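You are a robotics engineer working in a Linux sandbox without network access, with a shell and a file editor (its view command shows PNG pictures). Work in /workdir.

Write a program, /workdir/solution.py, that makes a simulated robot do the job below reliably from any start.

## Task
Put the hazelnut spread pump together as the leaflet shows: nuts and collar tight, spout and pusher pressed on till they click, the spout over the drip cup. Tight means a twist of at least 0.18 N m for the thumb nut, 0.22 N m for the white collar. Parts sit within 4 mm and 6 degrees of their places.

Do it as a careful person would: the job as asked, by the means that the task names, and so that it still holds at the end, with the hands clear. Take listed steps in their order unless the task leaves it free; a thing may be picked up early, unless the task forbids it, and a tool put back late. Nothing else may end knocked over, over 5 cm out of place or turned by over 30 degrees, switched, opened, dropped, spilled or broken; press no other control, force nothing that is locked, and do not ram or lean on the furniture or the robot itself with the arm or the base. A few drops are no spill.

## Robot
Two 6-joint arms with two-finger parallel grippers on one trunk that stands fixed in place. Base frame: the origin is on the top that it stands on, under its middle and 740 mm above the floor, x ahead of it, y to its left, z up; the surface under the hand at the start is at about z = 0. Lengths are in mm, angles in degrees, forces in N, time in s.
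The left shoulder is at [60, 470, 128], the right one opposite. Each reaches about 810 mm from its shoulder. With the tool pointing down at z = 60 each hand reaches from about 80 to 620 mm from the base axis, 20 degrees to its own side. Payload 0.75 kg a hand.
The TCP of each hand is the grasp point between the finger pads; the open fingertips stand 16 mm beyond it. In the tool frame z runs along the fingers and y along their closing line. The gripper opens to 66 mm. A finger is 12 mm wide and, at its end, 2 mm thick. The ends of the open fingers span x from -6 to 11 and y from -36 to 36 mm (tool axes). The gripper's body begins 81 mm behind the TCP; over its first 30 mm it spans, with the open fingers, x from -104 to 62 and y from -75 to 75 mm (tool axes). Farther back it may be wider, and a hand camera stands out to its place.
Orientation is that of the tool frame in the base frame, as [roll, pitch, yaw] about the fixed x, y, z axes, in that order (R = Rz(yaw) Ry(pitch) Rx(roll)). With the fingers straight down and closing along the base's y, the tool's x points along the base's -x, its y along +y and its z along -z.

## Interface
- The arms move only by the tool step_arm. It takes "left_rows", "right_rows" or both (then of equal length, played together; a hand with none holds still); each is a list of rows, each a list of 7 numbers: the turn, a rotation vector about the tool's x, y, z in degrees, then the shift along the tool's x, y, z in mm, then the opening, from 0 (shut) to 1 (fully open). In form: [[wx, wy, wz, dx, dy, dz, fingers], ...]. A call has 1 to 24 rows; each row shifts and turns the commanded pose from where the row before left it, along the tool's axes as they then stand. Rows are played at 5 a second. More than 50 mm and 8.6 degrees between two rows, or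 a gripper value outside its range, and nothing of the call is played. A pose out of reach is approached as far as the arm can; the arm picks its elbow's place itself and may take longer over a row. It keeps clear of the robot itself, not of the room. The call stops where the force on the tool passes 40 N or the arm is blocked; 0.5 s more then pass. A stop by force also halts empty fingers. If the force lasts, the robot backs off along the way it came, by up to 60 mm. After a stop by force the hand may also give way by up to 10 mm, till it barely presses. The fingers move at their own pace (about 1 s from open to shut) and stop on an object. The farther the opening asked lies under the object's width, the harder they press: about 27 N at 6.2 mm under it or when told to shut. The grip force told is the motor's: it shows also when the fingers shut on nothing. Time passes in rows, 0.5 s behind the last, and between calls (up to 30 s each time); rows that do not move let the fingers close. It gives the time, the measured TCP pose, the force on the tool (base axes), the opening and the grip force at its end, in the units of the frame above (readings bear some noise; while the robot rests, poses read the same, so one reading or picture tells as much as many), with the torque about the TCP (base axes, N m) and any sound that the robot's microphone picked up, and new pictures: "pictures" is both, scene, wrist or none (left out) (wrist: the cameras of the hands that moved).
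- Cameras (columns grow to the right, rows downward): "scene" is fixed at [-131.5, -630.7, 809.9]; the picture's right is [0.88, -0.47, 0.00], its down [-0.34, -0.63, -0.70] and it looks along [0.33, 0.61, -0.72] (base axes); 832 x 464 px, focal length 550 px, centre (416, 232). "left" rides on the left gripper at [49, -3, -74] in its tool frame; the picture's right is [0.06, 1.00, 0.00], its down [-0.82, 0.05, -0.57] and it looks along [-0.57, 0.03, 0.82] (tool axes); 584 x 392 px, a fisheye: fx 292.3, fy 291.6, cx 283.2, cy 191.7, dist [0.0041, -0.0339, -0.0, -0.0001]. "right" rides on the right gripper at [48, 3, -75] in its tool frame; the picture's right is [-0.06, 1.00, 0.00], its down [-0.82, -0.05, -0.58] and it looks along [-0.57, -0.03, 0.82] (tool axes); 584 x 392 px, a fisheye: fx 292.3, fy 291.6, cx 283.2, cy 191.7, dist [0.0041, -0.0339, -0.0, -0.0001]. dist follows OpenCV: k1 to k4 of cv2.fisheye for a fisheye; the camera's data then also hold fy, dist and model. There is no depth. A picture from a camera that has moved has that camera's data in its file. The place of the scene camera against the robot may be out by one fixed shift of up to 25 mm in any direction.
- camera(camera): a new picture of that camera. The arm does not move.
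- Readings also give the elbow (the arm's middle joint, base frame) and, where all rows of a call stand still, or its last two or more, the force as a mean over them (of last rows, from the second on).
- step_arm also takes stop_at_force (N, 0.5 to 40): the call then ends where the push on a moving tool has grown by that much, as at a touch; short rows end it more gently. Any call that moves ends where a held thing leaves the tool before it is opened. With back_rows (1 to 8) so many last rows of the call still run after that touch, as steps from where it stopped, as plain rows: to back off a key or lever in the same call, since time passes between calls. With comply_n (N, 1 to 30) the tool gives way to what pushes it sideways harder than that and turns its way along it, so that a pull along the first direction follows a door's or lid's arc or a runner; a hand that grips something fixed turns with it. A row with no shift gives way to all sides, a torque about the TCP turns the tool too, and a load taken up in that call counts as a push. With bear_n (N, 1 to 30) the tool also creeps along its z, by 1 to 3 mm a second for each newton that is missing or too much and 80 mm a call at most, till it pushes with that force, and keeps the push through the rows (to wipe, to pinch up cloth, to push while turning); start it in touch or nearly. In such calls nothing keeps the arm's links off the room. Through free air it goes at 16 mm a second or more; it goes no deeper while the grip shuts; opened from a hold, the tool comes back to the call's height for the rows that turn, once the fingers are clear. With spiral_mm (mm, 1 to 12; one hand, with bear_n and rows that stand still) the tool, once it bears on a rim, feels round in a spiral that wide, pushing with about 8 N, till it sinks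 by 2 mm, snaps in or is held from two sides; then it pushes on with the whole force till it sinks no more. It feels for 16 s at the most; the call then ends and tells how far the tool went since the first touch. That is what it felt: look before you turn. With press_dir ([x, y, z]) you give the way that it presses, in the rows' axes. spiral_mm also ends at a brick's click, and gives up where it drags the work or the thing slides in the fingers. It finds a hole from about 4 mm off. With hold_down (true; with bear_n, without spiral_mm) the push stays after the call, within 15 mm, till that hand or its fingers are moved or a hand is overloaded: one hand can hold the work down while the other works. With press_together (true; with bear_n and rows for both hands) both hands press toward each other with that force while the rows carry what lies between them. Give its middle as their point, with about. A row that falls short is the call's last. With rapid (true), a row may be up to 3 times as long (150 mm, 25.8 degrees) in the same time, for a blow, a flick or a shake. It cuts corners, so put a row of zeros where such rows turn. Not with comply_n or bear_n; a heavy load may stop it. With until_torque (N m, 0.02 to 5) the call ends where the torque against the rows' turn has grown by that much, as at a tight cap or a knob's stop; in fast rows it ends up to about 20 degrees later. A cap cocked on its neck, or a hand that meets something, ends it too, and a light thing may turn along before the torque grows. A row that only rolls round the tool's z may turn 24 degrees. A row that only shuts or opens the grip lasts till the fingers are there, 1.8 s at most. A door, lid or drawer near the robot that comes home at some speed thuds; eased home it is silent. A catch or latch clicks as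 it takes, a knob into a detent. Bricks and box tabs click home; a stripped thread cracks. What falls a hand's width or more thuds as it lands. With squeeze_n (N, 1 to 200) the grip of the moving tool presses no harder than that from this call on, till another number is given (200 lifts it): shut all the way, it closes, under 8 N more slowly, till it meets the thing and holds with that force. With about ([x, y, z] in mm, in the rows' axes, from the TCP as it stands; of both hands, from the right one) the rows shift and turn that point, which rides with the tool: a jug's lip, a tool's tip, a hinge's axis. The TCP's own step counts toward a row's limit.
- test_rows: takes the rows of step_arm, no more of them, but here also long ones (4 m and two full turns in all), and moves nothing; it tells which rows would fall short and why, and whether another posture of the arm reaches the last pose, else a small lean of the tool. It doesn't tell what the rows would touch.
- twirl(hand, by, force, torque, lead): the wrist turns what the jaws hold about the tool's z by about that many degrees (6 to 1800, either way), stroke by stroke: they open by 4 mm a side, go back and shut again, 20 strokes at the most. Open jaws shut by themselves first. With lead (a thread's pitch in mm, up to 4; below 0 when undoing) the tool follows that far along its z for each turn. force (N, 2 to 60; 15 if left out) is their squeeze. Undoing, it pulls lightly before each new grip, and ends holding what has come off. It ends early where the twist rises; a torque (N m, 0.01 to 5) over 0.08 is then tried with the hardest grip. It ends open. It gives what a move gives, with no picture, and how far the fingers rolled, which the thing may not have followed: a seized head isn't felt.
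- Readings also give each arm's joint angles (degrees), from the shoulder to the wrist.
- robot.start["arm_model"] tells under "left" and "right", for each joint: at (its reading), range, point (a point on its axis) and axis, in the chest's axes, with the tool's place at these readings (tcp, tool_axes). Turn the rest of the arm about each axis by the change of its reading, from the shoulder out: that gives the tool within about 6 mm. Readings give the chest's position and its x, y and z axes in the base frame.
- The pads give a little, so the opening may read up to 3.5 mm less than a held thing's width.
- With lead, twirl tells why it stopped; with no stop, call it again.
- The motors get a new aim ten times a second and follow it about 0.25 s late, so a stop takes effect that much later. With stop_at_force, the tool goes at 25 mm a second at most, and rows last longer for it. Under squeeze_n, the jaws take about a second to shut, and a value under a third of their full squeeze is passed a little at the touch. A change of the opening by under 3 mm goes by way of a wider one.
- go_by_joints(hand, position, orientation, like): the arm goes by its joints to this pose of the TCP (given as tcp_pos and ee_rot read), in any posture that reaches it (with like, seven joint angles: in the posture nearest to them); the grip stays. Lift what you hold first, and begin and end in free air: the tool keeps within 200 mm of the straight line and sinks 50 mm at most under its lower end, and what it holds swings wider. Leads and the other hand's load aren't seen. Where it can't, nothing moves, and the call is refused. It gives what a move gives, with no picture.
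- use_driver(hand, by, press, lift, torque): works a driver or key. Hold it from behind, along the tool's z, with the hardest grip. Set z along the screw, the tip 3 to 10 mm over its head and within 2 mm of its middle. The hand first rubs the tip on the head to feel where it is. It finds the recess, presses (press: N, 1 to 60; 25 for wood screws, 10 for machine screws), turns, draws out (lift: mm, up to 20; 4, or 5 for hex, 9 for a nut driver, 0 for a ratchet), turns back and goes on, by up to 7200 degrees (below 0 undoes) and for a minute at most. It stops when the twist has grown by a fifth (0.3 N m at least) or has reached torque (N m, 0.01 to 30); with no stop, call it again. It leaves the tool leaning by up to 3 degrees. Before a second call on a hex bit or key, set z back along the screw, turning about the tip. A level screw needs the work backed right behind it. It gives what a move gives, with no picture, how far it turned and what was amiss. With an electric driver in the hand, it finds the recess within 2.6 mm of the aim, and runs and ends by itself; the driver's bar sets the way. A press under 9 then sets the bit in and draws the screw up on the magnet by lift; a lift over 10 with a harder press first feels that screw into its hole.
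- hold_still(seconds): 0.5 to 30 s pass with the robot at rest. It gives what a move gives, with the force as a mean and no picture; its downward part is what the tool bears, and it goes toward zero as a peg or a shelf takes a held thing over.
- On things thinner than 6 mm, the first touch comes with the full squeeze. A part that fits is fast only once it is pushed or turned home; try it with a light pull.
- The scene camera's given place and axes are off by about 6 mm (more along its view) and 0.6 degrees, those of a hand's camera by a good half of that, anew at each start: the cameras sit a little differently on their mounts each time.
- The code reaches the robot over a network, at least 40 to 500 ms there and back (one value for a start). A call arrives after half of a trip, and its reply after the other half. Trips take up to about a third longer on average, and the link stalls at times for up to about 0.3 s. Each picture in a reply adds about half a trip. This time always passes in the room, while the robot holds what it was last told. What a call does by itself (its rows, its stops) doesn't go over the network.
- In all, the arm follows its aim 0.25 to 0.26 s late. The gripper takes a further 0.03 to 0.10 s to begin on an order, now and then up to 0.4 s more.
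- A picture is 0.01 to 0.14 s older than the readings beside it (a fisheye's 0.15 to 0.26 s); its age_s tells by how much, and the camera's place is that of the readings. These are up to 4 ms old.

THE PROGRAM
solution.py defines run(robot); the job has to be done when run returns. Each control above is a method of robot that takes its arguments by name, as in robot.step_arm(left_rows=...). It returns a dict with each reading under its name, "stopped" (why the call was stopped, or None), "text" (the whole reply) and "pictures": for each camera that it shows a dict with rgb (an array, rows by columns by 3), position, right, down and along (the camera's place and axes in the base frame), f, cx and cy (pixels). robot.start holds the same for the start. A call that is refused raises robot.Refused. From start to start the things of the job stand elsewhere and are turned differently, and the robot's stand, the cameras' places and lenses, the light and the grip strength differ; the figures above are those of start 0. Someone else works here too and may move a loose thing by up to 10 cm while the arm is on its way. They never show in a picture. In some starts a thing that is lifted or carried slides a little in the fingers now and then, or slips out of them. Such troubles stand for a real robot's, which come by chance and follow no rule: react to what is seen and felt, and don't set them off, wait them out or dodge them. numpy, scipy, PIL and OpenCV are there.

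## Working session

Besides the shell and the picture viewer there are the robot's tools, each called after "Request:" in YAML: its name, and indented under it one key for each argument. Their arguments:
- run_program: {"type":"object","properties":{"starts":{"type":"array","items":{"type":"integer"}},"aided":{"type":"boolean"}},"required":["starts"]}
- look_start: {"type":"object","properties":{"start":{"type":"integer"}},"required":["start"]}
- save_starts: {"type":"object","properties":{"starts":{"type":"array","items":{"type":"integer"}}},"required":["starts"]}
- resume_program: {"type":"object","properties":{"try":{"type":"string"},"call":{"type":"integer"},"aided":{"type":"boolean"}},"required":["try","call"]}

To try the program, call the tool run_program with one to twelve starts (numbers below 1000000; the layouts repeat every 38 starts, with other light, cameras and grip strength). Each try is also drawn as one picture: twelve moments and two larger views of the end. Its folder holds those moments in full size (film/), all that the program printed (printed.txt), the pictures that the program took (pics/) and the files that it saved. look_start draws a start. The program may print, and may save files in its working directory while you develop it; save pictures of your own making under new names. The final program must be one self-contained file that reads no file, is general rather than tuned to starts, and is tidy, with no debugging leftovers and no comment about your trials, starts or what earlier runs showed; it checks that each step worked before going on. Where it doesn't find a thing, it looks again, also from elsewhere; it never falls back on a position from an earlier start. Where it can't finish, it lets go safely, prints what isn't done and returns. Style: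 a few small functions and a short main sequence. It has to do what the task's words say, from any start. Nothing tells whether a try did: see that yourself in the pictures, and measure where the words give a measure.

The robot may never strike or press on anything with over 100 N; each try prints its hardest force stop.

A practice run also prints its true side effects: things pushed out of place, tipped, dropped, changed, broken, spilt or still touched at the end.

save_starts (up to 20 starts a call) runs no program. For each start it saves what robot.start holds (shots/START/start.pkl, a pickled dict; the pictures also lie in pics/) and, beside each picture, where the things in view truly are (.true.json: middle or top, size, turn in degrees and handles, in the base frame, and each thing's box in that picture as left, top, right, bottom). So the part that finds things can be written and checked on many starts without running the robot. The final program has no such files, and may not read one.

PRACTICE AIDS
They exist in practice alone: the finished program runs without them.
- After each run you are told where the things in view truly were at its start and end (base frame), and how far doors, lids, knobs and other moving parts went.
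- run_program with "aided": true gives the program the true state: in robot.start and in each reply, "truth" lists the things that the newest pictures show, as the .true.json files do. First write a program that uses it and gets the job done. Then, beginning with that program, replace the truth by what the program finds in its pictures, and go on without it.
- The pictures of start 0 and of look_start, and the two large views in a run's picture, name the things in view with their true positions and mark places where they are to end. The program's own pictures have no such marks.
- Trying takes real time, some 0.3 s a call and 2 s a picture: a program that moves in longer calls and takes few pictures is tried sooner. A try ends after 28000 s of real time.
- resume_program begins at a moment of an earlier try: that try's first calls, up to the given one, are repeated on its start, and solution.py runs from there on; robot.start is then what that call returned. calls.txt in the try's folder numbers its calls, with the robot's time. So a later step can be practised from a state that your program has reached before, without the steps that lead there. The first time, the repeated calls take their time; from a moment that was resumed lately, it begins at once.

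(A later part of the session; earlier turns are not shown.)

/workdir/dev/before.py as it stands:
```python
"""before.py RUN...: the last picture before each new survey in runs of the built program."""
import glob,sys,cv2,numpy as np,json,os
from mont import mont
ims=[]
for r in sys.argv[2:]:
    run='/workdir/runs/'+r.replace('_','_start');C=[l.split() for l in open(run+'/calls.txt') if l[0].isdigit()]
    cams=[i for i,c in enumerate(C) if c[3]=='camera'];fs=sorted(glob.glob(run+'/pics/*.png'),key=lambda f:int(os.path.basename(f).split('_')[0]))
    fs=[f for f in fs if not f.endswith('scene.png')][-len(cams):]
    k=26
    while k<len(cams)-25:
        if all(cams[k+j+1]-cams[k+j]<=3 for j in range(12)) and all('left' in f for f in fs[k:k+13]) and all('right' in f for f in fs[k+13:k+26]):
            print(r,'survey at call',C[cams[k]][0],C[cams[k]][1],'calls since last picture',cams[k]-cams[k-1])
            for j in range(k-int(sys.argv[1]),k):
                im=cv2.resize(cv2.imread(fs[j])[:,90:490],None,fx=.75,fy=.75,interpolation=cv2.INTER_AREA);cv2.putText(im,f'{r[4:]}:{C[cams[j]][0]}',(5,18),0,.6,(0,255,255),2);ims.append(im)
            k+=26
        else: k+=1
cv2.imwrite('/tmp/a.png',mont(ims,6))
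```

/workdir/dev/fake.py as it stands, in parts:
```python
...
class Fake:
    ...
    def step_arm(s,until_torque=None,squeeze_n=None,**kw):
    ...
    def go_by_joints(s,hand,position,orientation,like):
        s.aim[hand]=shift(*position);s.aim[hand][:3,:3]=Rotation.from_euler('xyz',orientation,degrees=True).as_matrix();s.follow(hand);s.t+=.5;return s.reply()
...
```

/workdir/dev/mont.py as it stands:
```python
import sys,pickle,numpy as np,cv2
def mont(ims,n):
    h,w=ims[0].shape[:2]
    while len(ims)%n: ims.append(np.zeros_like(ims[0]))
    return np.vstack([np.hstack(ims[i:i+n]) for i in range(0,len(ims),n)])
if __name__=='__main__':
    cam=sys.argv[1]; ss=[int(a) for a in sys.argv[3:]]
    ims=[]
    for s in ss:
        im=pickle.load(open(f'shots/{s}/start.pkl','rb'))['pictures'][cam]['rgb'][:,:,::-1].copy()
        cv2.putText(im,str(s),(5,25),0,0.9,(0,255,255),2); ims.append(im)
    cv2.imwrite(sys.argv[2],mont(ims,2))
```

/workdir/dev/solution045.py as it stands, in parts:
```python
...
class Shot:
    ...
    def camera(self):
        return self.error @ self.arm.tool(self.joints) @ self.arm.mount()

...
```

Request:
run_program:
  starts: [267,281,283,286,290,292,294,302,303,305,272,285]

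```text
start 267: the program ran to its end; ended at 1663 s after 1104 calls; force stops 0; side effects: none; picture: runs/046_start267/film.png
truly, at the start (base frame, mm): pump housing middle [354.0, 126.0, 64.0], turned 77.0 degrees; yellow liner middle [256.0, 331.0, 47.0], turned -93.0 degrees; pump cover middle [21.0, 195.0, 12.0], turned -161.0 degrees; white barrel middle [451.0, -199.0, 61.0], turned 163.0 degrees; valve ball middle [345.0, -273.0, 35.0], turned -90.0 degrees; return spring middle [180.0, 63.0, 35.0], turned -126.0 degrees; blue piston middle [492.0, -303.0, 46.0], turned 116.0 degrees; red portion ring middle [367.0, -392.0, 8.0], turned 145.0 degrees; drip cup middle [376.0, 455.0, 9.0], turned 160.0 degrees; thumb nut middle [432.0, 323.0, 8.0], turned -121.0 degrees; thumb nut middle [209.0, 443.0, 8.0], turned 176.0 degrees; white collar middle [199.0, -363.0, 14.0], turned 30.0 degrees; steel spout middle [198.0, -152.0, 18.0], turned -118.0 degrees; brown pusher middle [238.0, -234.0, 11.0], turned -14.0 degrees; draining block middle [345.0, -180.0, 14.0], turned -90.0 degrees; pump leaflet middle [589.0, 365.0, 133.0], turned -90.0 degrees
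truly, at the end (base frame, mm): pump housing middle [354.0, 126.0, 64.0], turned 77.0 degrees; yellow liner middle [319.0, 134.0, 60.0], turned -112.0 degrees; pump cover middle [319.0, 134.0, 119.0], turned -103.0 degrees; red portion ring middle [320.0, 134.0, 157.0], turned -102.0 degrees; drip cup middle [417.0, 112.0, 16.0], turned 77.0 degrees; thumb nut middle [334.0, 205.0, 121.0], turned -157.0 degrees; thumb nut middle [302.0, 64.0, 121.0], turned 68.0 degrees; white collar middle [319.0, 134.0, 135.0], turned -81.0 degrees; steel spout middle [367.0, 124.0, 195.0], turned 78.0 degrees; brown pusher middle [320.0, 134.0, 213.0], turned 63.0 degrees; draining block middle [345.0, -180.0, 14.0], turned -90.0 degrees; pump leaflet middle [589.0, 365.0, 133.0], turned -90.0 degrees
Trouble: the pusher is not where it was
Trouble: the pusher is not where it was
The pump is put together.

start 281: the program ran to its end; ended at 1615 s after 972 calls; force stops 0; side effects: none; picture: runs/046_start281/film.png
truly, at the start (base frame, mm): pump housing middle [340.0, 109.0, 64.0], turned -89.0 degrees; yellow liner middle [464.0, 469.0, 47.0], turned -4.0 degrees; pump cover middle [208.0, 304.0, 12.0], turned -165.0 degrees; white barrel middle [362.0, -227.0, 61.0], turned -28.0 degrees; valve ball middle [482.0, -277.0, 35.0], turned -100.0 degrees; return spring middle [361.0, -72.0, 35.0], turned 14.0 degrees; blue piston middle [271.0, -98.0, 46.0], turned -152.0 degrees; red portion ring middle [399.0, -16.0, 8.0], turned 56.0 degrees; drip cup middle [267.0, 554.0, 9.0], turned -45.0 degrees; thumb nut middle [462.0, 277.0, 8.0], turned -126.0 degrees; thumb nut middle [357.0, 320.0, 8.0], turned 145.0 degrees; white collar middle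 [113.0, -50.0, 14.0], turned 50.0 degrees; steel spout middle [521.0, 50.0, 18.0], turned 55.0 degrees; brown pusher middle [112.0, -296.0, 11.0], turned -34.0 degrees; draining block middle [499.0, -185.0, 14.0], turned -100.0 degrees; pump leaflet middle [646.0, 434.0, 133.0], turned -92.0 degrees
truly, at the end (base frame, mm): pump housing middle [340.0, 109.0, 64.0], turned -89.0 degrees; yellow liner middle [377.0, 110.0, 60.0], turned -38.0 degrees; pump cover middle [377.0, 110.0, 119.0], turned -89.0 degrees; red portion ring middle [376.0, 110.0, 157.0], turned 49.0 degrees; drip cup middle [275.0, 108.0, 16.0], turned -90.0 degrees; thumb nut middle [375.0, 182.0, 121.0], turned -110.0 degrees; thumb nut middle [378.0, 38.0, 121.0], turned 94.0 degrees; white collar middle [377.0, 110.0, 135.0], turned -162.0 degrees; steel spout middle [327.0, 109.0, 195.0], turned -89.0 degrees; brown pusher middle [375.0, 110.0, 213.0], turned 57.0 degrees
Trouble: the hand meets something
The pump is put together.

start 283: the program ran to its end; ended at 1607 s after 915 calls; force stops 0; side effects: none; picture: runs/046_start283/film.png
truly, at the start (base frame, mm): pump housing middle [326.0, -70.0, 64.0], turned -90.0 degrees; yellow liner middle [411.0, 96.0, 47.0], turned -94.0 degrees; pump cover middle [162.0, 155.0, 12.0], turned -56.0 degrees; white barrel middle [308.0, -251.0, 61.0], turned -106.0 degrees; valve ball middle [502.0, -338.0, 35.0], turned -101.0 degrees; return spring middle [608.0, -454.0, 35.0], turned 82.0 degrees; blue piston middle [303.0, -418.0, 46.0], turned 6.0 degrees; red portion ring middle [635.0, -397.0, 8.0], turned 113.0 degrees; drip cup middle [327.0, 207.0, 9.0], turned 57.0 degrees; thumb nut middle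 [381.0, 338.0, 8.0], turned -21.0 degrees; thumb nut middle [482.0, 323.0, 8.0], turned 106.0 degrees; white collar middle [159.0, -343.0, 14.0], turned 39.0 degrees; steel spout middle [412.0, -248.0, 18.0], turned 15.0 degrees; brown pusher middle [399.0, -369.0, 11.0], turned -100.0 degrees; draining block middle [520.0, -246.0, 14.0], turned -101.0 degrees; pump leaflet middle [661.0, 225.0, 133.0], turned -92.0 degrees
truly, at the end (base frame, mm): pump housing middle [326.0, -70.0, 64.0], turned -90.0 degrees; yellow liner middle [363.0, -70.0, 60.0], turned -93.0 degrees; pump cover middle [364.0, -70.0, 119.0], turned -90.0 degrees; white barrel middle [363.0, -70.0, 84.0], turned -116.0 degrees; valve ball middle [361.0, -70.0, 37.0], turned -70.0 degrees; return spring middle [362.0, -70.0, 64.0], turned 124.0 degrees; red portion ring middle [363.0, -71.0, 157.0], turned 154.0 degrees; drip cup middle [259.0, -69.0, 16.0], turned 89.0 degrees; thumb nut middle [363.0, 2.0, 121.0], turned -84.0 degrees; thumb nut middle [362.0, -142.0, 121.0], turned -30.0 degrees; white collar middle [364.0, -70.0, 135.0], turned -102.0 degrees; steel spout middle [314.0, -69.0, 195.0], turned -93.0 degrees; brown pusher middle [362.0, -71.0, 213.0], turned -71.0 degrees
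The pump is put together.

start 286: the program ran to its end; ended at 1402 s after 845 calls; force stops 0; side effects: none; picture: runs/046_start286/film.png
truly, at the start (base frame, mm): pump housing middle [262.0, 13.0, 64.0], turned -91.0 degrees; yellow liner middle [439.0, 221.0, 47.0], turned -170.0 degrees; pump cover middle [209.0, 255.0, 12.0], turned -43.0 degrees; white barrel middle [235.0, -131.0, 61.0], turned 151.0 degrees; valve ball middle [429.0, -302.0, 35.0], turned -89.0 degrees; return spring middle [487.0, 46.0, 35.0], turned 143.0 degrees; blue piston middle [392.0, -363.0, 46.0], turned -85.0 degrees; red portion ring middle [317.0, -229.0, 8.0], turned -35.0 degrees; drip cup middle [300.0, 433.0, 9.0], turned 36.0 degrees; thumb nut middle [194.0, 416.0, 8.0], turned 31.0 degrees; thumb nut middle [346.0, 203.0, 8.0], turned 136.0 degrees; white collar middle [26.0, -293.0, 14.0], turned -60.0 degrees; steel spout middle [278.0, -299.0, 18.0], turned -66.0 degrees; brown pusher middle [84.0, -53.0, 11.0], turned 59.0 degrees; draining block middle [428.0, -209.0, 14.0], turned -89.0 degrees; pump leaflet middle [617.0, 388.0, 133.0], turned -91.0 degrees
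truly, at the end (base frame, mm): pump housing middle [262.0, 13.0, 64.0], turned -91.0 degrees; yellow liner middle [300.0, 12.0, 60.0], turned 142.0 degrees; pump cover middle [299.0, 12.0, 119.0], turned 89.0 degrees; red portion ring middle [298.0, 13.0, 157.0], turned -47.0 degrees; drip cup middle [198.0, 16.0, 16.0], turned -91.0 degrees; thumb nut middle [300.0, 85.0, 121.0], turned 103.0 degrees; thumb nut middle [298.0, -59.0, 121.0], turned 75.0 degrees; white collar middle [299.0, 12.0, 135.0], turned 19.0 degrees; steel spout middle [250.0, 13.0, 195.0], turned -92.0 degrees; brown pusher middle [298.0, 12.0, 213.0], turned 8.0 degrees; draining block middle [427.0, -209.0, 14.0], turned -89.0 degrees
The pump is put together.

start 290: the program ran to its end; ended at 1626 s after 1111 calls; force stops 0; side effects: none; picture: runs/046_start290/film.png
truly, at the start (base frame, mm): pump housing middle [343.0, 87.0, 64.0], turned -90.0 degrees; yellow liner middle [441.0, 277.0, 47.0], turned -102.0 degrees; pump cover middle [247.0, 328.0, 12.0], turned 81.0 degrees; white barrel middle [273.0, -369.0, 61.0], turned 141.0 degrees; valve ball middle [430.0, -225.0, 35.0], turned -63.0 degrees; return spring middle [163.0, 34.0, 35.0], turned 12.0 degrees; blue piston middle [269.0, -111.0, 46.0], turned 15.0 degrees; red portion ring middle [360.0, -321.0, 8.0], turned 131.0 degrees; drip cup middle [493.0, 418.0, 9.0], turned 163.0 degrees; thumb nut middle [401.0, 416.0, 8.0], turned -17.0 degrees; thumb nut middle [550.0, 228.0, 8.0], turned -90.0 degrees; white collar middle [524.0, 40.0, 14.0], turned -6.0 degrees; steel spout middle [580.0, -360.0, 18.0], turned 81.0 degrees; brown pusher middle [210.0, -216.0, 11.0], turned 166.0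 degrees; draining block middle [388.0, -142.0, 14.0], turned -63.0 degrees; pump leaflet middle [680.0, 274.0, 133.0], turned -89.0 degrees
truly, at the end (base frame, mm): pump housing middle [343.0, 87.0, 64.0], turned -90.0 degrees; yellow liner middle [379.0, 88.0, 60.0], turned -117.0 degrees; pump cover middle [380.0, 87.0, 119.0], turned 90.0 degrees; red portion ring middle [379.0, 87.0, 157.0], turned 62.0 degrees; drip cup middle [278.0, 87.0, 16.0], turned 89.0 degrees; thumb nut middle [380.0, 15.0, 121.0], turned -83.0 degrees; thumb nut middle [379.0, 159.0, 121.0], turned -133.0 degrees; white collar middle [380.0, 87.0, 135.0], turned 18.0 degrees; steel spout middle [330.0, 86.0, 195.0], turned -90.0 degrees; brown pusher middle [378.0, 87.0, 213.0], turned -161.0 degrees
Trouble: the drip cup is not where it was
Trouble: the spout does not sit in the fingers
Trouble: stopped in row 1 (left hand): the held thing left the tool; the commanded pose is now the measured one
The pump is put together.

start 292: the program ran to its end; ended at 1450 s after 843 calls; force stops 0; side effects: none; picture: runs/046_start292/film.png
truly, at the start (base frame, mm): pump housing middle [317.0, 30.0, 64.0], turned -100.0 degrees; yellow liner middle [433.0, 235.0, 47.0], turned 65.0 degrees; pump cover middle [221.0, 299.0, 12.0], turned -159.0 degrees; white barrel middle [298.0, -399.0, 61.0], turned -11.0 degrees; valve ball middle [389.0, -308.0, 35.0], turned -92.0 degrees; return spring middle [474.0, -130.0, 35.0], turned -55.0 degrees; blue piston middle [276.0, -328.0, 46.0], turned -65.0 degrees; red portion ring middle [75.0, -98.0, 8.0], turned -108.0 degrees; drip cup middle [388.0, 505.0, 9.0], turned 85.0 degrees; thumb nut middle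 [241.0, 491.0, 8.0], turned -165.0 degrees; thumb nut middle [410.0, 371.0, 8.0], turned 112.0 degrees; white collar middle [243.0, -140.0, 14.0], turned -44.0 degrees; steel spout middle [260.0, -221.0, 18.0], turned -77.0 degrees; brown pusher middle [563.0, -81.0, 11.0], turned -65.0 degrees; draining block middle [392.0, -215.0, 14.0], turned -92.0 degrees; pump leaflet middle [620.0, 292.0, 133.0], turned -87.0 degrees
truly, at the end (base frame, mm): pump housing middle [317.0, 30.0, 64.0], turned -100.0 degrees; yellow liner middle [354.0, 22.0, 60.0], turned 29.0 degrees; pump cover middle [355.0, 23.0, 119.0], turned -100.0 degrees; red portion ring middle [354.0, 22.0, 157.0], turned -138.0 degrees; drip cup middle [252.0, 43.0, 16.0], turned -101.0 degrees; thumb nut middle [367.0, 94.0, 121.0], turned 151.0 degrees; thumb nut middle [341.0, -48.0, 121.0], turned 51.0 degrees; white collar middle [355.0, 23.0, 135.0], turned -55.0 degrees; steel spout middle [306.0, 30.0, 195.0], turned -99.0 degrees; brown pusher middle [353.0, 23.0, 213.0], turned -46.0 degrees; draining block middle [392.0, -215.0, 14.0], turned -92.0 degrees
The pump is put together.

start 294: the program ran to its end; ended at 1967 s after 1211 calls; force stops 0; side effects: none; picture: runs/046_start294/film.png
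truly, at the start (base frame, mm): pump housing middle [443.0, -31.0, 64.0], turned 173.0 degrees; yellow liner middle [477.0, 188.0, 47.0], turned -99.0 degrees; pump cover middle [313.0, 208.0, 12.0], turned -81.0 degrees; white barrel middle [282.0, -143.0, 61.0], turned 114.0 degrees; valve ball middle [471.0, -408.0, 35.0], turned -102.0 degrees; return spring middle [167.0, -316.0, 35.0], turned 75.0 degrees; blue piston middle [356.0, -429.0, 46.0], turned -103.0 degrees; red portion ring middle [203.0, -177.0, 8.0], turned 70.0 degrees; drip cup middle [138.0, 292.0, 9.0], turned 138.0 degrees; thumb nut middle [88.0, 44.0, 8.0], turned 157.0 degrees; thumb nut middle [379.0, 366.0, 8.0], turned -173.0 degrees; white collar middle [194.0, 27.0, 14.0], turned -167.0 degrees; steel spout middle [332.0, -251.0, 18.0], turned 76.0 degrees; brown pusher middle [281.0, -347.0, 11.0], turned 34.0 degrees; draining block middle [491.0, -317.0, 14.0], turned -102.0 degrees; pump leaflet middle [673.0, 254.0, 133.0], turned -94.0 degrees
truly, at the end (base frame, mm): pump housing middle [454.0, -30.0, 64.0], turned -176.0 degrees; yellow liner middle [457.0, -68.0, 60.0], turned -98.0 degrees; pump cover middle [457.0, -68.0, 119.0], turned 4.0 degrees; return spring middle [457.0, -69.0, 64.0], turned 171.0 degrees; blue piston middle [457.0, -68.0, 145.0], turned -68.0 degrees; red portion ring middle [457.0, -67.0, 157.0], turned 50.0 degrees; drip cup middle [449.0, 36.0, 16.0], turned -176.0 degrees; thumb nut middle [529.0, -62.0, 121.0], turned -8.0 degrees; thumb nut middle [385.0, -72.0, 121.0], turned 137.0 degrees; white collar middle [457.0, -68.0, 135.0], turned 142.0 degrees; steel spout middle [454.0, -17.0, 194.0], turned -177.0 degrees; brown pusher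 middle [457.0, -65.0, 213.0], turned 96.0 degrees; draining block middle [490.0, -317.0, 14.0], turned -102.0 degrees
Trouble: stopped in row 16 (right hand): the held thing left the tool; the commanded pose is now the measured one
Trouble: stopped in row 10 (right hand): the held thing left the tool; the commanded pose is now the measured one
Trouble: stopped in row 17 (right hand): the held thing left the tool; the commanded pose is now the measured one
Trouble: stopped in row 1 (right hand): the held thing left the tool; the commanded pose is now the measured one
The pump is put together.

start 302: the program ran to its end; ended at 1444 s after 972 calls; force stops 0; side effects: none; picture: runs/046_start302/film.png
truly, at the start (base frame, mm): pump housing middle [223.0, 39.0, 64.0], turned 165.0 degrees; yellow liner middle [417.0, 177.0, 47.0], turned -165.0 degrees; pump cover middle [270.0, 312.0, 12.0], turned 81.0 degrees; white barrel middle [413.0, 33.0, 61.0], turned -67.0 degrees; valve ball middle [395.0, -279.0, 35.0], turned -94.0 degrees; return spring middle [502.0, -26.0, 35.0], turned -73.0 degrees; blue piston middle [492.0, -224.0, 46.0], turned -59.0 degrees; red portion ring middle [271.0, -223.0, 8.0], turned 5.0 degrees; drip cup middle [346.0, 456.0, 9.0], turned -169.0 degrees; thumb nut middle [103.0, 202.0, 8.0], turned 168.0 degrees; thumb nut middle [159.0, 373.0, 8.0], turned 66.0 degrees; white collar middle [202.0, -196.0, 14.0], turned 28.0 degrees; steel spout middle [553.0, -128.0, 18.0], turned 19.0 degrees; brown pusher middle [282.0, -134.0, 11.0], turned 114.0 degrees; draining block middle [402.0, -186.0, 14.0], turned -94.0 degrees; pump leaflet middle [631.0, 336.0, 133.0], turned -91.0 degrees
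truly, at the end (base frame, mm): pump housing middle [223.0, 39.0, 64.0], turned 165.0 degrees; yellow liner middle [213.0, 3.0, 60.0], turned 177.0 degrees; pump cover middle [212.0, 3.0, 119.0], turned -15.0 degrees; red portion ring middle [212.0, 3.0, 157.0], turned 29.0 degrees; drip cup middle [240.0, 101.0, 16.0], turned 165.0 degrees; thumb nut middle [143.0, 22.0, 121.0], turned 161.0 degrees; thumb nut middle [282.0, -16.0, 121.0], turned 175.0 degrees; white collar middle [212.0, 3.0, 135.0], turned 34.0 degrees; steel spout middle [225.0, 51.0, 195.0], turned 165.0 degrees; brown pusher middle [213.0, 4.0, 213.0], turned 109.0 degrees; draining block middle [401.0, -186.0, 14.0], turned -94.0 degrees
Trouble: stopped in row 7 (right hand): the held thing left the tool; the commanded pose is now the measured one
The pump is put together.

start 303: the program ran to its end; ended at 1519 s after 927 calls; force stops 0; side effects: none; picture: runs/046_start303/film.png
truly, at the start (base frame, mm): pump housing middle [243.0, 28.0, 64.0], turned -139.0 degrees; yellow liner middle [492.0, 9.0, 47.0], turned 166.0 degrees; pump cover middle [147.0, 284.0, 12.0], turned 166.0 degrees; white barrel middle [369.0, -156.0, 61.0], turned -172.0 degrees; valve ball middle [452.0, -305.0, 35.0], turned -90.0 degrees; return spring middle [333.0, 208.0, 35.0], turned -137.0 degrees; blue piston middle [559.0, -310.0, 10.0], turned 103.0 degrees; red portion ring middle [202.0, -156.0, 8.0], turned 77.0 degrees; drip cup middle [213.0, 509.0, 9.0], turned 19.0 degrees; thumb nut middle [466.0, 226.0, 8.0], turned 176.0 degrees; thumb nut middle [444.0, 409.0, 8.0], turned -62.0 degrees; white collar middle [635.0, -74.0, 14.0], turned -59.0 degrees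; steel spout middle [349.0, -347.0, 18.0], turned 51.0 degrees; brown pusher middle [294.0, -189.0, 11.0], turned -166.0 degrees; draining block middle [452.0, -212.0, 14.0], turned -90.0 degrees
truly, at the end (base frame, mm): pump housing middle [244.0, 28.0, 64.0], turned -139.0 degrees; yellow liner middle [267.0, -2.0, 60.0], turned 104.0 degrees; pump cover middle [269.0, -1.0, 119.0], turned -139.0 degrees; red portion ring middle [268.0, 0.0, 157.0], turned 118.0 degrees; drip cup middle [202.0, 78.0, 16.0], turned -139.0 degrees; thumb nut middle [323.0, 46.0, 121.0], turned 131.0 degrees; thumb nut middle [213.0, -47.0, 121.0], turned -161.0 degrees; white collar middle [269.0, -1.0, 135.0], turned -39.0 degrees; steel spout middle [237.0, 38.0, 194.0], turned -141.0 degrees; brown pusher middle [267.0, 1.0, 213.0], turned -155.0 degrees
The pump is put together.

start 305: the program ran to its end; ended at 1845 s after 1234 calls; force stops 0; side effects: none; picture: runs/046_start305/film.png
truly, at the start (base frame, mm): pump housing middle [354.0, 126.0, 64.0], turned 77.0 degrees; yellow liner middle [256.0, 331.0, 47.0], turned -93.0 degrees; pump cover middle [21.0, 195.0, 12.0], turned -161.0 degrees; white barrel middle [451.0, -199.0, 61.0], turned 163.0 degrees; valve ball middle [345.0, -273.0, 35.0], turned -90.0 degrees; return spring middle [180.0, 63.0, 35.0], turned -126.0 degrees; blue piston middle [492.0, -303.0, 46.0], turned 116.0 degrees; red portion ring middle [367.0, -392.0, 8.0], turned 145.0 degrees; drip cup middle [376.0, 455.0, 9.0], turned 160.0 degrees; thumb nut middle [432.0, 324.0, 8.0], turned -121.0 degrees; thumb nut middle [209.0, 443.0, 8.0], turned 176.0 degrees; white collar middle [199.0, -363.0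, 14.0], turned 30.0 degrees; steel spout middle [198.0, -152.0, 18.0], turned -118.0 degrees; brown pusher middle [238.0, -234.0, 11.0], turned -14.0 degrees; draining block middle [345.0, -180.0, 14.0], turned -90.0 degrees; pump leaflet middle [589.0, 365.0, 133.0], turned -90.0 degrees
truly, at the end (base frame, mm): pump housing middle [354.0, 126.0, 64.0], turned 77.0 degrees; yellow liner middle [318.0, 134.0, 60.0], turned -113.0 degrees; pump cover middle [319.0, 134.0, 119.0], turned -103.0 degrees; red portion ring middle [319.0, 134.0, 157.0], turned -107.0 degrees; drip cup middle [420.0, 111.0, 16.0], turned 77.0 degrees; thumb nut middle [334.0, 205.0, 121.0], turned 130.0 degrees; thumb nut middle [302.0, 64.0, 121.0], turned 80.0 degrees; white collar middle [319.0, 134.0, 135.0], turned -82.0 degrees; steel spout middle [368.0, 124.0, 195.0], turned 79.0 degrees; brown pusher middle [321.0, 134.0, 213.0], turned 63.0 degrees; draining block middle [345.0, -180.0, 14.0], turned -90.0 degrees; pump leaflet middle [589.0, 365.0, 133.0], turned -90.0 degrees
Trouble: the drip cup is not where it was
Trouble: the thumb nut does not sit in the fingers
Trouble: stopped in row 1 (left hand): the held thing left the tool; the commanded pose is now the measured one
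Trouble: the pusher is not where it was
Trouble: the pusher is not where it was
The pump is put together.

start 272: the program ran to its end; ended at 1268 s after 908 calls; force stops 0; side effects: none; picture: runs/046_start272/film.png
truly, at the start (base frame, mm): pump housing middle [368.0, -40.0, 64.0], turned -83.0 degrees; yellow liner middle [450.0, 154.0, 47.0], turned -109.0 degrees; pump cover middle [141.0, 195.0, 12.0], turned 81.0 degrees; white barrel middle [589.0, 13.0, 61.0], turned -105.0 degrees; return spring middle [309.0, -410.0, 35.0], turned -103.0 degrees; blue piston middle [119.0, -95.0, 46.0], turned -120.0 degrees; red portion ring middle [150.0, -370.0, 8.0], turned -48.0 degrees; drip cup middle [292.0, 344.0, 9.0], turned -78.0 degrees; thumb nut middle [164.0, 326.0, 8.0], turned 126.0 degrees; thumb nut middle [425.0, 334.0, 8.0], turned -23.0 degrees; white collar middle [382.0, -284.0, 14.0], turned 89.0 degrees; steel spout middle [604.0, -88.0, 18.0], turned 147.0 degrees; brown pusher middle [186.0, -65.0, 11.0], turned 96.0 degrees; draining block middle [506.0, -294.0, 14.0], turned -96.0 degrees; pump leaflet middle [668.0, 313.0, 133.0], turned -92.0 degrees
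truly, at the end (base frame, mm): pump housing middle [368.0, -39.0, 64.0], turned -84.0 degrees; yellow liner middle [406.0, -36.0, 60.0], turned -107.0 degrees; pump cover middle [405.0, -36.0, 119.0], turned 96.0 degrees; white barrel middle [406.0, -36.0, 84.0], turned -117.0 degrees; valve ball middle [406.0, -37.0, 37.0], turned -44.0 degrees; return spring middle [406.0, -36.0, 64.0], turned -68.0 degrees; red portion ring middle [404.0, -36.0, 157.0], turned -125.0 degrees; drip cup middle [303.0, -45.0, 16.0], turned -84.0 degrees; thumb nut middle [397.0, 36.0, 121.0], turned -120.0 degrees; thumb nut middle [413.0, -107.0, 121.0], turned 19.0 degrees; white collar middle [405.0, -36.0, 135.0], turned 107.0 degrees; steel spout middle [355.0, -43.0, 194.0], turned -83.0 degrees; brown pusher middle [402.0, -37.0, 213.0], turned 72.0 degrees
The pump is put together.

start 285: the program ran to its end; ended at 1266 s after 866 calls; force stops 0; side effects: none; picture: runs/046_start285/film.png
truly, at the start (base frame, mm): pump housing middle [235.0, 34.0, 64.0], turned 173.0 degrees; yellow liner middle [414.0, 152.0, 47.0], turned -82.0 degrees; pump cover middle [20.0, 254.0, 12.0], turned -103.0 degrees; white barrel middle [503.0, -197.0, 61.0], turned 159.0 degrees; valve ball middle [345.0, -423.0, 35.0], turned -90.0 degrees; return spring middle [245.0, -206.0, 11.0], turned 172.0 degrees; blue piston middle [220.0, -311.0, 46.0], turned 13.0 degrees; red portion ring middle [382.0, -105.0, 8.0], turned 56.0 degrees; drip cup middle [230.0, 385.0, 9.0], turned -41.0 degrees; thumb nut middle [124.0, 187.0, 8.0], turned -121.0 degrees; thumb nut middle [231.0, 259.0, 8.0], turned 94.0 degrees; white collar middle [249.0, -477.0,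 14.0], turned 45.0 degrees; steel spout middle [235.0, -155.0, 18.0], turned 72.0 degrees; brown pusher middle [451.0, -311.0, 11.0], turned 75.0 degrees; draining block middle [345.0, -330.0, 14.0], turned -90.0 degrees; pump leaflet middle [581.0, 219.0, 133.0], turned -90.0 degrees
truly, at the end (base frame, mm): pump housing middle [235.0, 34.0, 64.0], turned 174.0 degrees; yellow liner middle [230.0, -3.0, 60.0], turned -94.0 degrees; pump cover middle [230.0, -3.0, 119.0], turned -6.0 degrees; red portion ring middle [230.0, -1.0, 157.0], turned 32.0 degrees; drip cup middle [241.0, 99.0, 16.0], turned -6.0 degrees; thumb nut middle [302.0, -10.0, 121.0], turned -130.0 degrees; thumb nut middle [159.0, 6.0, 121.0], turned 43.0 degrees; white collar middle [230.0, -3.0, 135.0], turned 69.0 degrees; steel spout middle [236.0, 48.0, 194.0], turned 174.0 degrees; brown pusher middle [231.0, 1.0, 213.0], turned 149.0 degrees; draining block middle [345.0, -330.0, 14.0], turned -90.0 degrees
The pump is put together.
```

```bash
cd /workdir/dev; export OMP_NUM_THREADS=1; cat t_ballpics.py; python3 t_ballpics.py 046 "{267:(319,134,345,-273),281:(377,110,482,-277),283:(363,-70,502,-338),286:(299,12,429,-302),290:(380,87,430,-225),292:(355,23,389,-308),294:(448,-68,471,-408),302:(212,3,395,-279),303:(269,-1,452,-305),305:(319,134,345,-273),272:(405,-36,496,-386),285:(230,-3,345,-423)}"; cp /tmp/a.png /tmp/ball.png; python3 before.py 3 046_281 046_290 046_294 046_302 046_305
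```

```text
import glob,sys,cv2,numpy as np,json,os
from mont import mont
AX=eval(sys.argv[2]);ims=[]
for s,ax in AX.items():
    run=f'/workdir/runs/{sys.argv[1]}_start{s}';fs=sorted(glob.glob(run+'/pics/*.png'),key=lambda f:int(os.path.basename(f).split('_')[0]))
    fs=[f for f in fs if not f.endswith('scene.png')];P=[]
    for f in fs:
        j=json.load(open(f[:-3]+'json'));R=np.array([j['right'],j['down'],j['along']]).T
        P.append(np.array(j['position'])+R@np.array([0,-6.5,95.5]))
    P=np.array(P);ball=np.array(ax[2:])
    k=[i for i,p in enumerate(P) if np.hypot(*(p[:2]-ball))<40 and p[2]<60][-1]
    over=[i for i in range(k,len(P)) if np.hypot(*(P[i,:2]-ax[:2]))<35][:3]
    print(s,k,over,P[over].round().tolist())
    for i in over[1:]:
        im=cv2.resize(cv2.imread(fs[i])[0:300,135:435],None,fx=1,fy=1);cv2.putText(im,f'{s}:{i}',(5,18),0,.6,(0,255,255),2);ims.append(im)
cv2.imwrite('/tmp/a.png',mont(ims,6))
267 92 [94, 95, 96] [[325.0, 127.0, 208.0], [328.0, 132.0, 164.0], [326.0, 129.0, 218.0]]
281 92 [94, 95, 96] [[379.0, 104.0, 213.0], [380.0, 108.0, 167.0], [378.0, 105.0, 223.0]]
283 92 [94, 95, 96] [[362.0, -60.0, 192.0], [362.0, -57.0, 157.0], [360.0, -60.0, 217.0]]
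286 88 [90, 91, 92] [[297.0, 17.0, 191.0], [296.0, 19.0, 161.0], [294.0, 14.0, 227.0]]
290 118 [120, 121, 122] [[382.0, 86.0, 187.0], [383.0, 90.0, 161.0], [379.0, 84.0, 231.0]]
292 88 [90, 91, 92] [[354.0, 29.0, 188.0], [356.0, 32.0, 157.0], [354.0, 28.0, 225.0]]
294 196 [198, 199, 200] [[454.0, -69.0, 202.0], [457.0, -65.0, 167.0], [453.0, -68.0, 229.0]]
302 91 [93, 94, 95] [[209.0, 4.0, 193.0], [209.0, 6.0, 160.0], [208.0, 2.0, 223.0]]
303 88 [90, 91, 92] [[270.0, -2.0, 203.0], [270.0, 2.0, 164.0], [270.0, -1.0, 222.0]]
305 152 [154, 155, 156] [[325.0, 127.0, 213.0], [328.0, 131.0, 166.0], [326.0, 128.0, 223.0]]
272 88 [90, 91, 92] [[407.0, -34.0, 200.0], [407.0, -31.0, 163.0], [405.0, -34.0, 222.0]]
285 88 [90, 91, 92] [[231.0, -8.0, 196.0], [231.0, -5.0, 166.0], [230.0, -9.0, 229.0]]
046_281 survey at call 622 1040.8 calls since last picture 10
046_290 survey at call 78 138.6 calls since last picture 8
046_290 survey at call 877 1276.1 calls since last picture 13
046_294 survey at call 367 628.1 calls since last picture 18
046_294 survey at call 485 843.9 calls since last picture 39
046_294 survey at call 560 975.3 calls since last picture 18
046_294 survey at call 665 1147.7 calls since last picture 48
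046_302 survey at call 616 926.3 calls since last picture 13
046_305 survey at call 77 142.2 calls since last picture 8
046_305 survey at call 285 429.8 calls since last picture 12
046_305 survey at call 1031 1551.3 calls since last picture 9
046_305 survey at call 1104 1660.2 calls since last picture 9
```

View /tmp/ball.png

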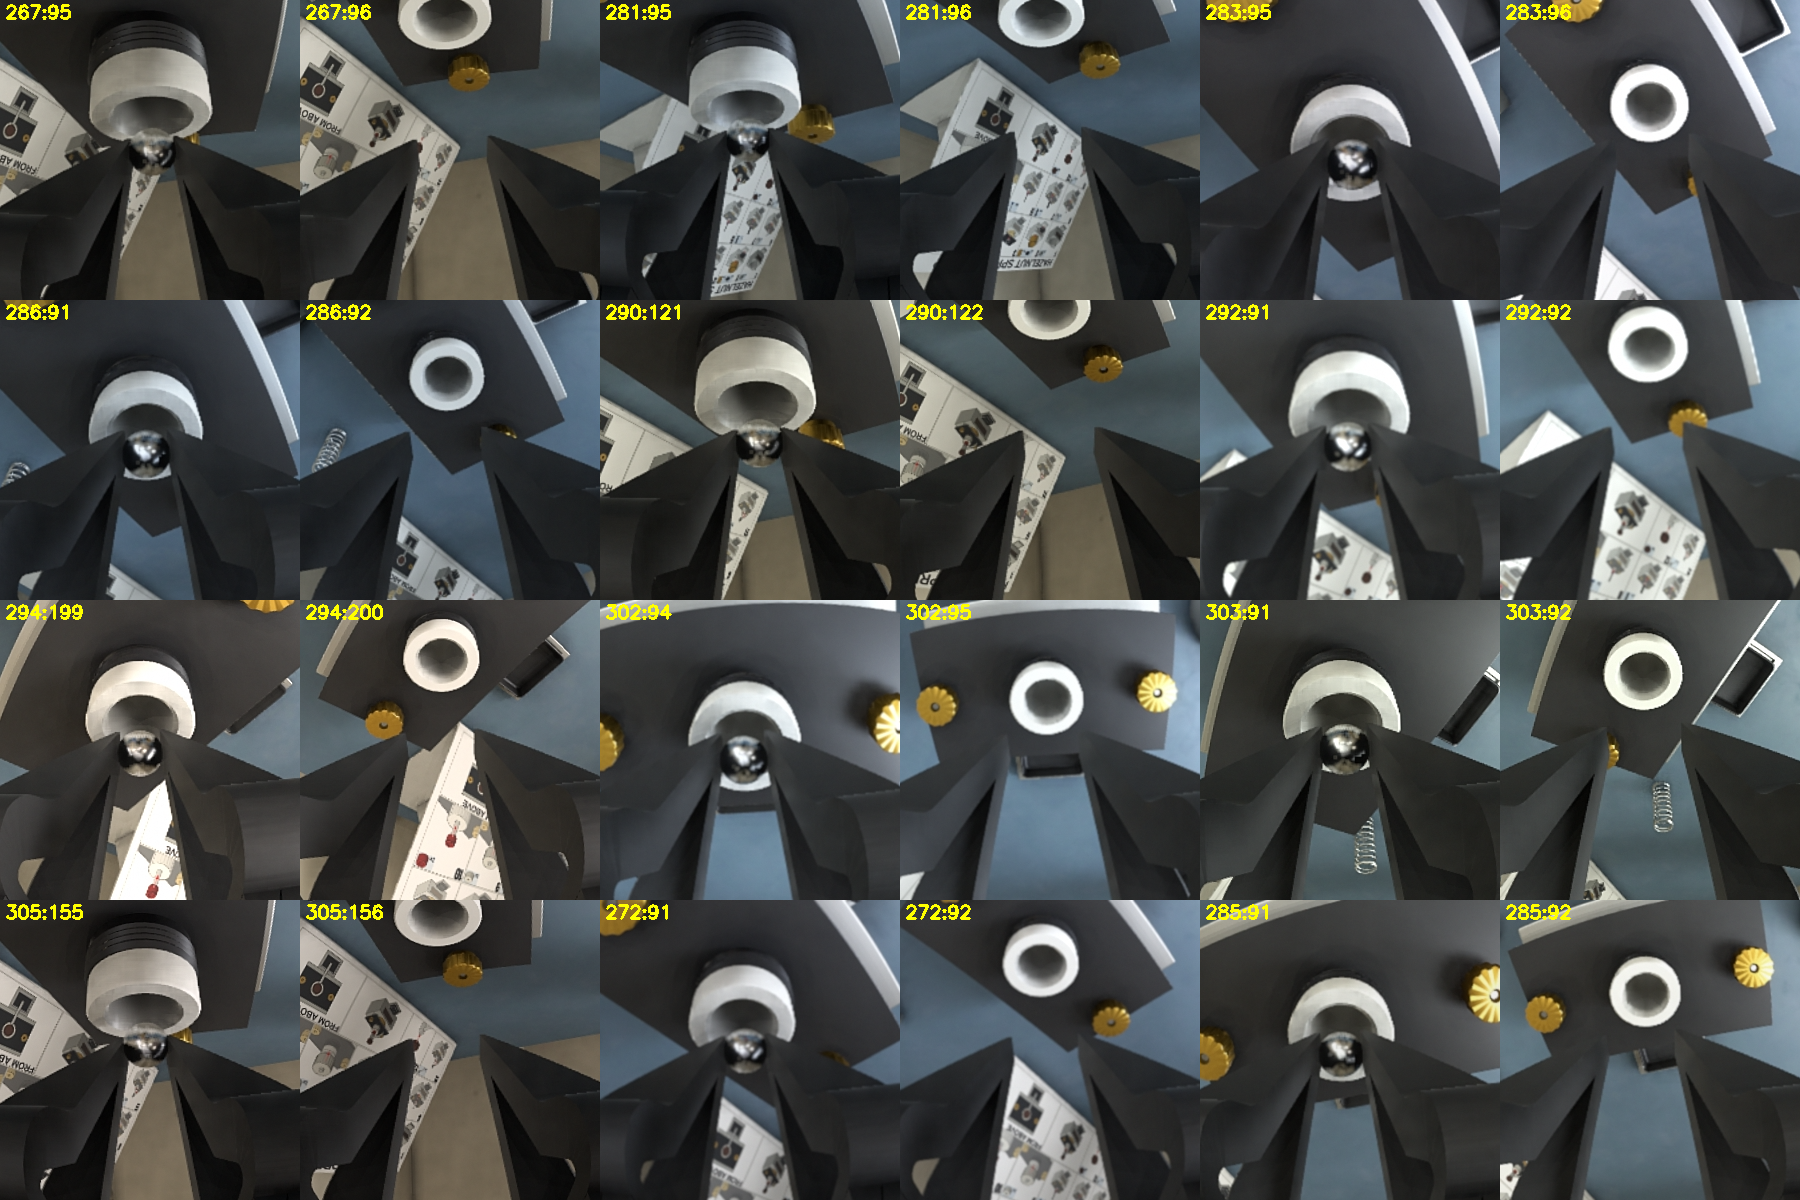

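View /tmp/a.png

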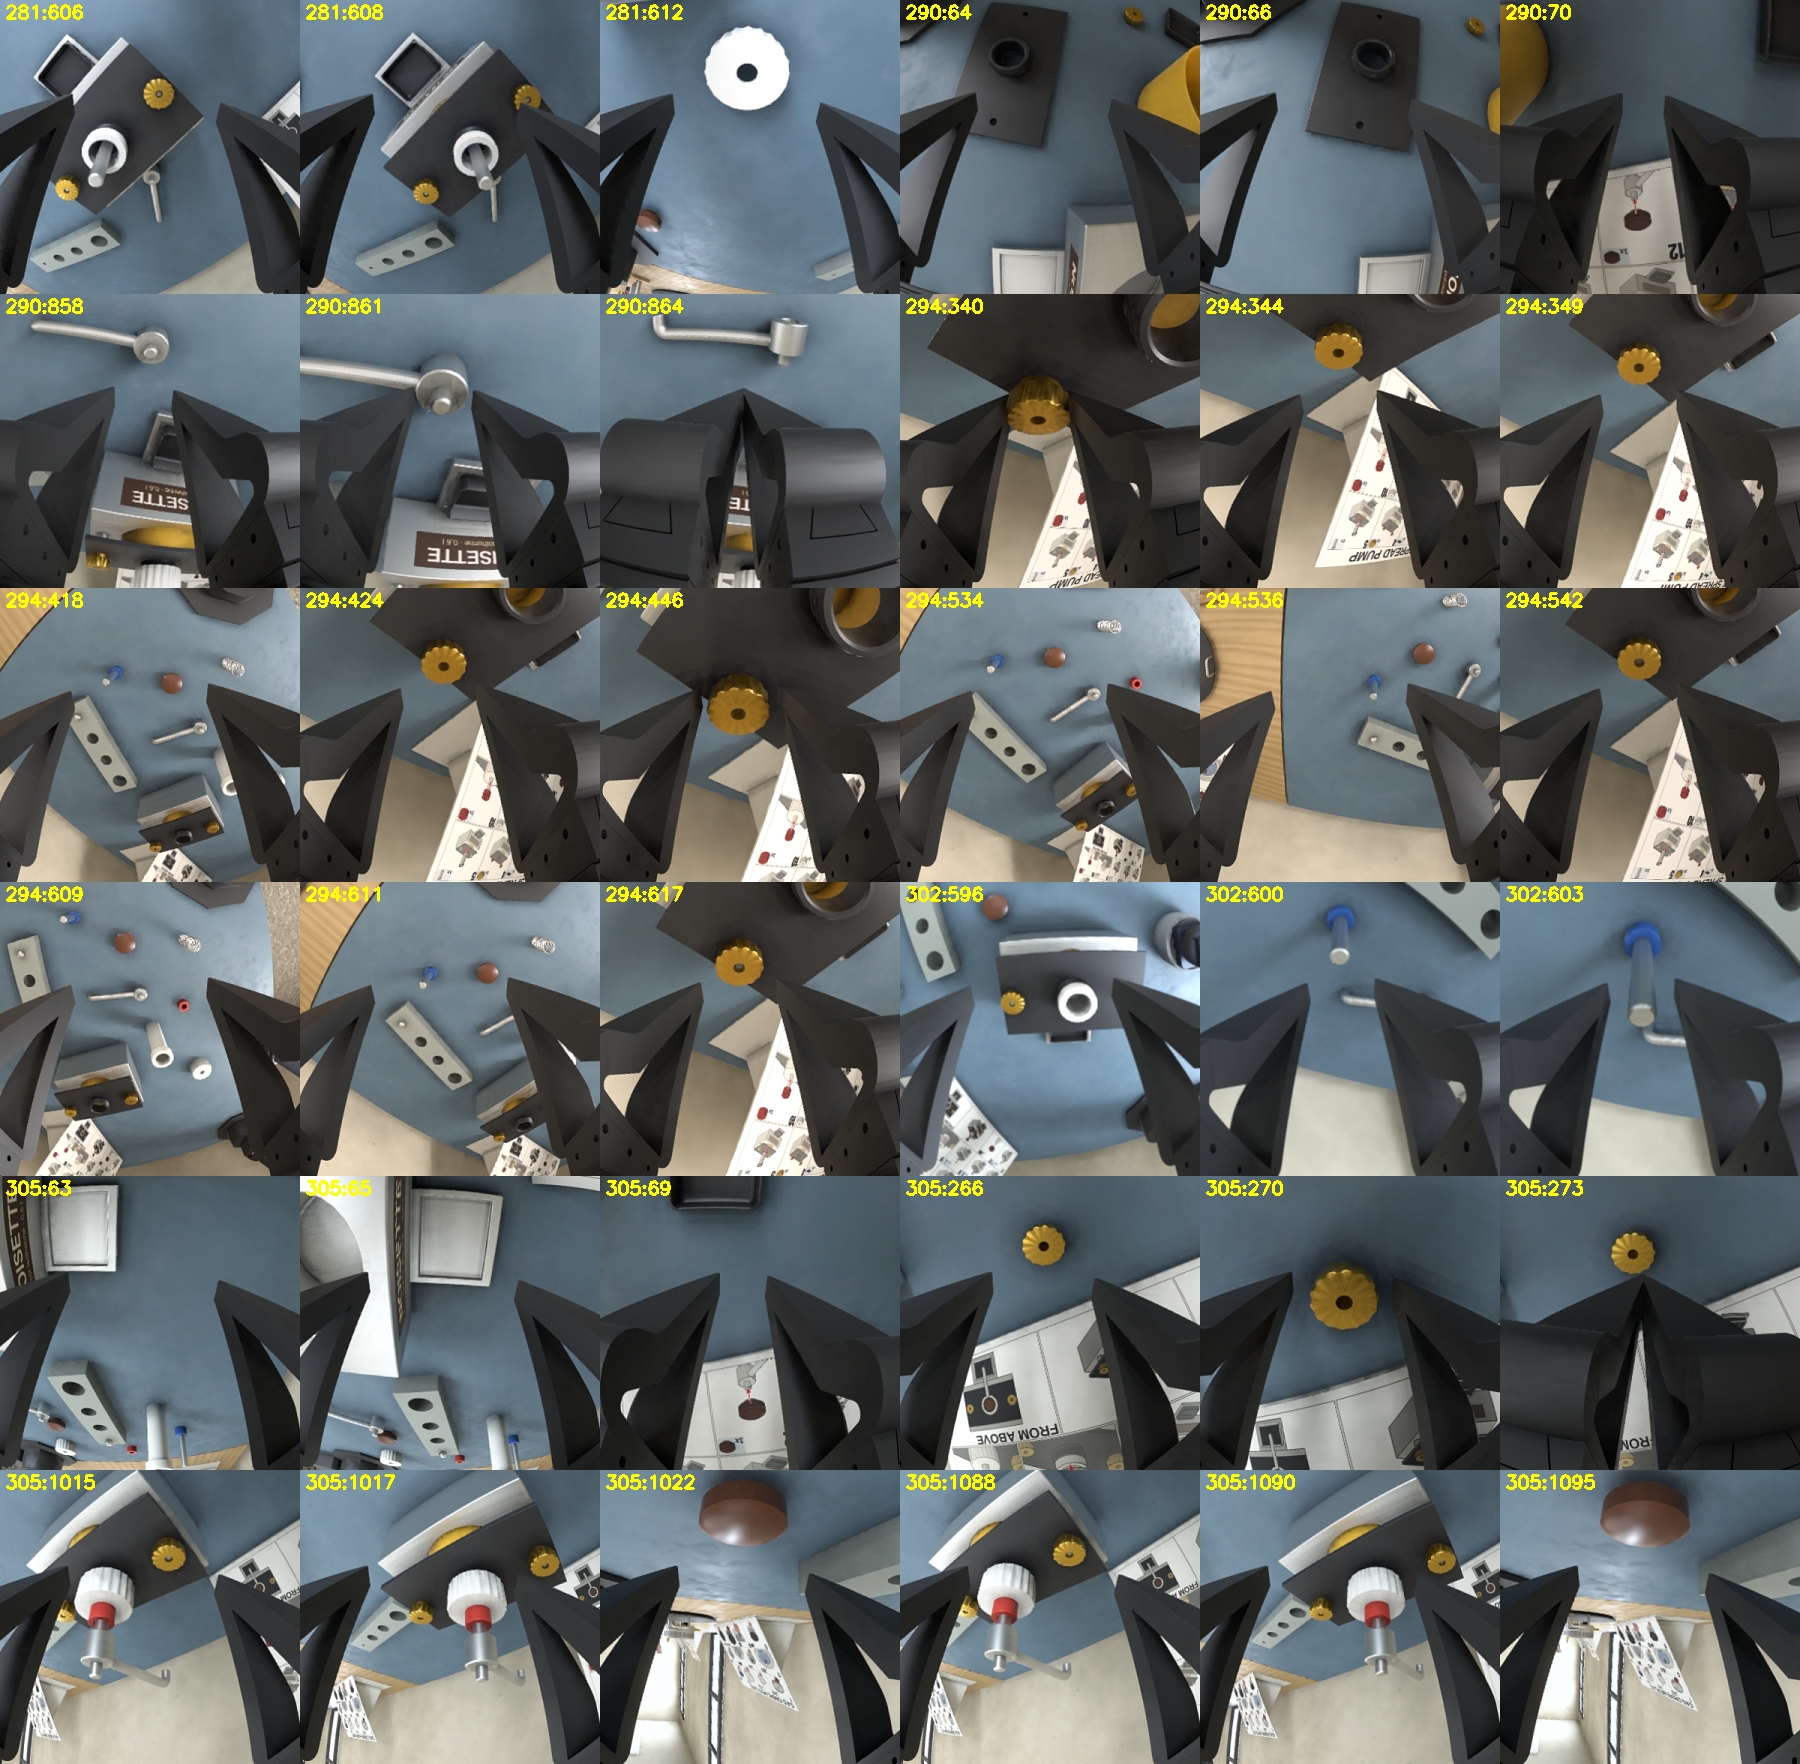

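```bash
cd /workdir; cmp solution.py dev/solution045.py && cmp solution.py runs/046_start285/solution.py && echo same; python3 - <<'E'
for s,k in ((267,96),(281,96),(290,122),(305,156)):
    C=[l.split() for l in open(f'/workdir/runs/046_start{s}/calls.txt') if l[0].isdigit()]
    print(s,[c for c in C if c[3]=='camera'][k])
E
cat > dev/probe_ball.py <<'E'
import numpy as np
from scipy.spatial.transform import Rotation as R
def run(robot):
    tcp=np.array(robot.start['right_tcp_pos']);print(tcp,robot.start['left_tcp_pos'])
    ax=min(np.array([(319,134),(377,110),(380,87)]),key=lambda a:np.hypot(*(a-tcp[:2])))
    up=R.from_euler('xyz',robot.start['right_ee_rot'],degrees=True).inv().apply([-12,-35,6])
    robot.step_arm(right_rows=[[0,0,0,*map(float,up),0.5]]*10)
    u=np.r_[ax-(60,470),0];u=u/np.linalg.norm(u);z=0.5*u+(0,0,-0.866);x=0.866*u+(0,0,0.5)
    for roll in (30,-30,50,-50):
        M=np.array([x,np.cross(z,x),z]).T@R.from_euler('z',roll,degrees=True).as_matrix()
        try:
            robot.go_by_joints(hand='left',position=(np.r_[ax,340]-M@(49,-3,-74)).tolist(),orientation=R.from_matrix(M).as_euler('xyz',degrees=True).tolist());break
        except robot.Refused as e: print(e)
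    robot.step_arm(left_rows=[[0,0,0,0,0,0,1]]*3)
    r=robot.camera(camera='left');print([t for t in r.get('truth',[]) if 'ball' in str(t)])
E
cp dev/probe_ball.py solution.py
```

```text
same
267 ['547', '844.5', 's', 'camera']
281 ['523', '890.4', 's', 'camera']
290 ['608', '903.0', 's', 'camera']
305 ['679', '1033.6', 's', 'camera']
```

Request:
resume_program:
  try: "046_start305"
  call: 679
  aided: true

```text
start 305: the program ran to its end; ended at 1039 s after 4 calls; force stops 0; side effects: none; picture: runs/047_start305/film.png
truly, at the start (base frame, mm): pump housing middle [354.0, 126.0, 64.0], turned 77.0 degrees; yellow liner middle [256.0, 331.0, 47.0], turned -93.0 degrees; pump cover middle [21.0, 195.0, 12.0], turned -161.0 degrees; white barrel middle [451.0, -199.0, 61.0], turned 163.0 degrees; valve ball middle [345.0, -273.0, 35.0], turned -90.0 degrees; return spring middle [180.0, 63.0, 35.0], turned -126.0 degrees; blue piston middle [492.0, -303.0, 46.0], turned 116.0 degrees; red portion ring middle [367.0, -392.0, 8.0], turned 145.0 degrees; drip cup middle [376.0, 455.0, 9.0], turned 160.0 degrees; thumb nut middle [432.0, 324.0, 8.0], turned -121.0 degrees; thumb nut middle [209.0, 443.0, 8.0], turned 176.0 degrees; white collar middle [199.0, -363.0, 14.0], turned 30.0 degrees; steel spout middle [198.0, -152.0, 18.0], turned -118.0 degrees; brown pusher middle [238.0, -234.0, 11.0], turned -14.0 degrees; draining block middle [345.0, -180.0, 14.0], turned -90.0 degrees; pump leaflet middle [589.0, 365.0, 133.0], turned -90.0 degrees
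truly, at the end (base frame, mm): pump housing middle [354.0, 126.0, 64.0], turned 77.0 degrees; yellow liner middle [318.0, 134.0, 60.0], turned -113.0 degrees; pump cover middle [319.0, 134.0, 119.0], turned -103.0 degrees; white barrel middle [319.0, 135.0, 84.0], turned -110.0 degrees; return spring middle [180.0, 63.0, 35.0], turned -126.0 degrees; blue piston middle [492.0, -303.0, 46.0], turned 116.0 degrees; red portion ring middle [367.0, -392.0, 8.0], turned 145.0 degrees; drip cup middle [420.0, 111.0, 16.0], turned 77.0 degrees; thumb nut middle [334.0, 205.0, 121.0], turned 130.0 degrees; thumb nut middle [302.0, 64.0, 121.0], turned 79.0 degrees; white collar middle [199.0, -363.0, 14.0], turned 30.0 degrees; steel spout middle [198.0, -152.0, 18.0], turned -118.0 degrees; brown pusher middle [238.0, -234.0, 11.0], turned -14.0 degrees; draining block middle [345.0, -180.0, 14.0], turned -90.0 degrees; pump leaflet middle [589.0, 365.0, 133.0], turned -90.0 degrees; peg board middle [72.0, -790.0, 11.0], turned -90.0 degrees
[ 218.  -412.5  337.7] [287.5, 125.0, 258.4]
[{'name': 'valve ball', 'centre': [318.0, 135.0, 37.0], 'size': [16.0, 16.0, 16.0], 'yaw': 37.0, 'tilt': 0, 'foot_top_z': [29.0, 45.0]}]
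```

```bash
cd /workdir; cp dev/solution045.py solution.py
```

```text
(no output)
```

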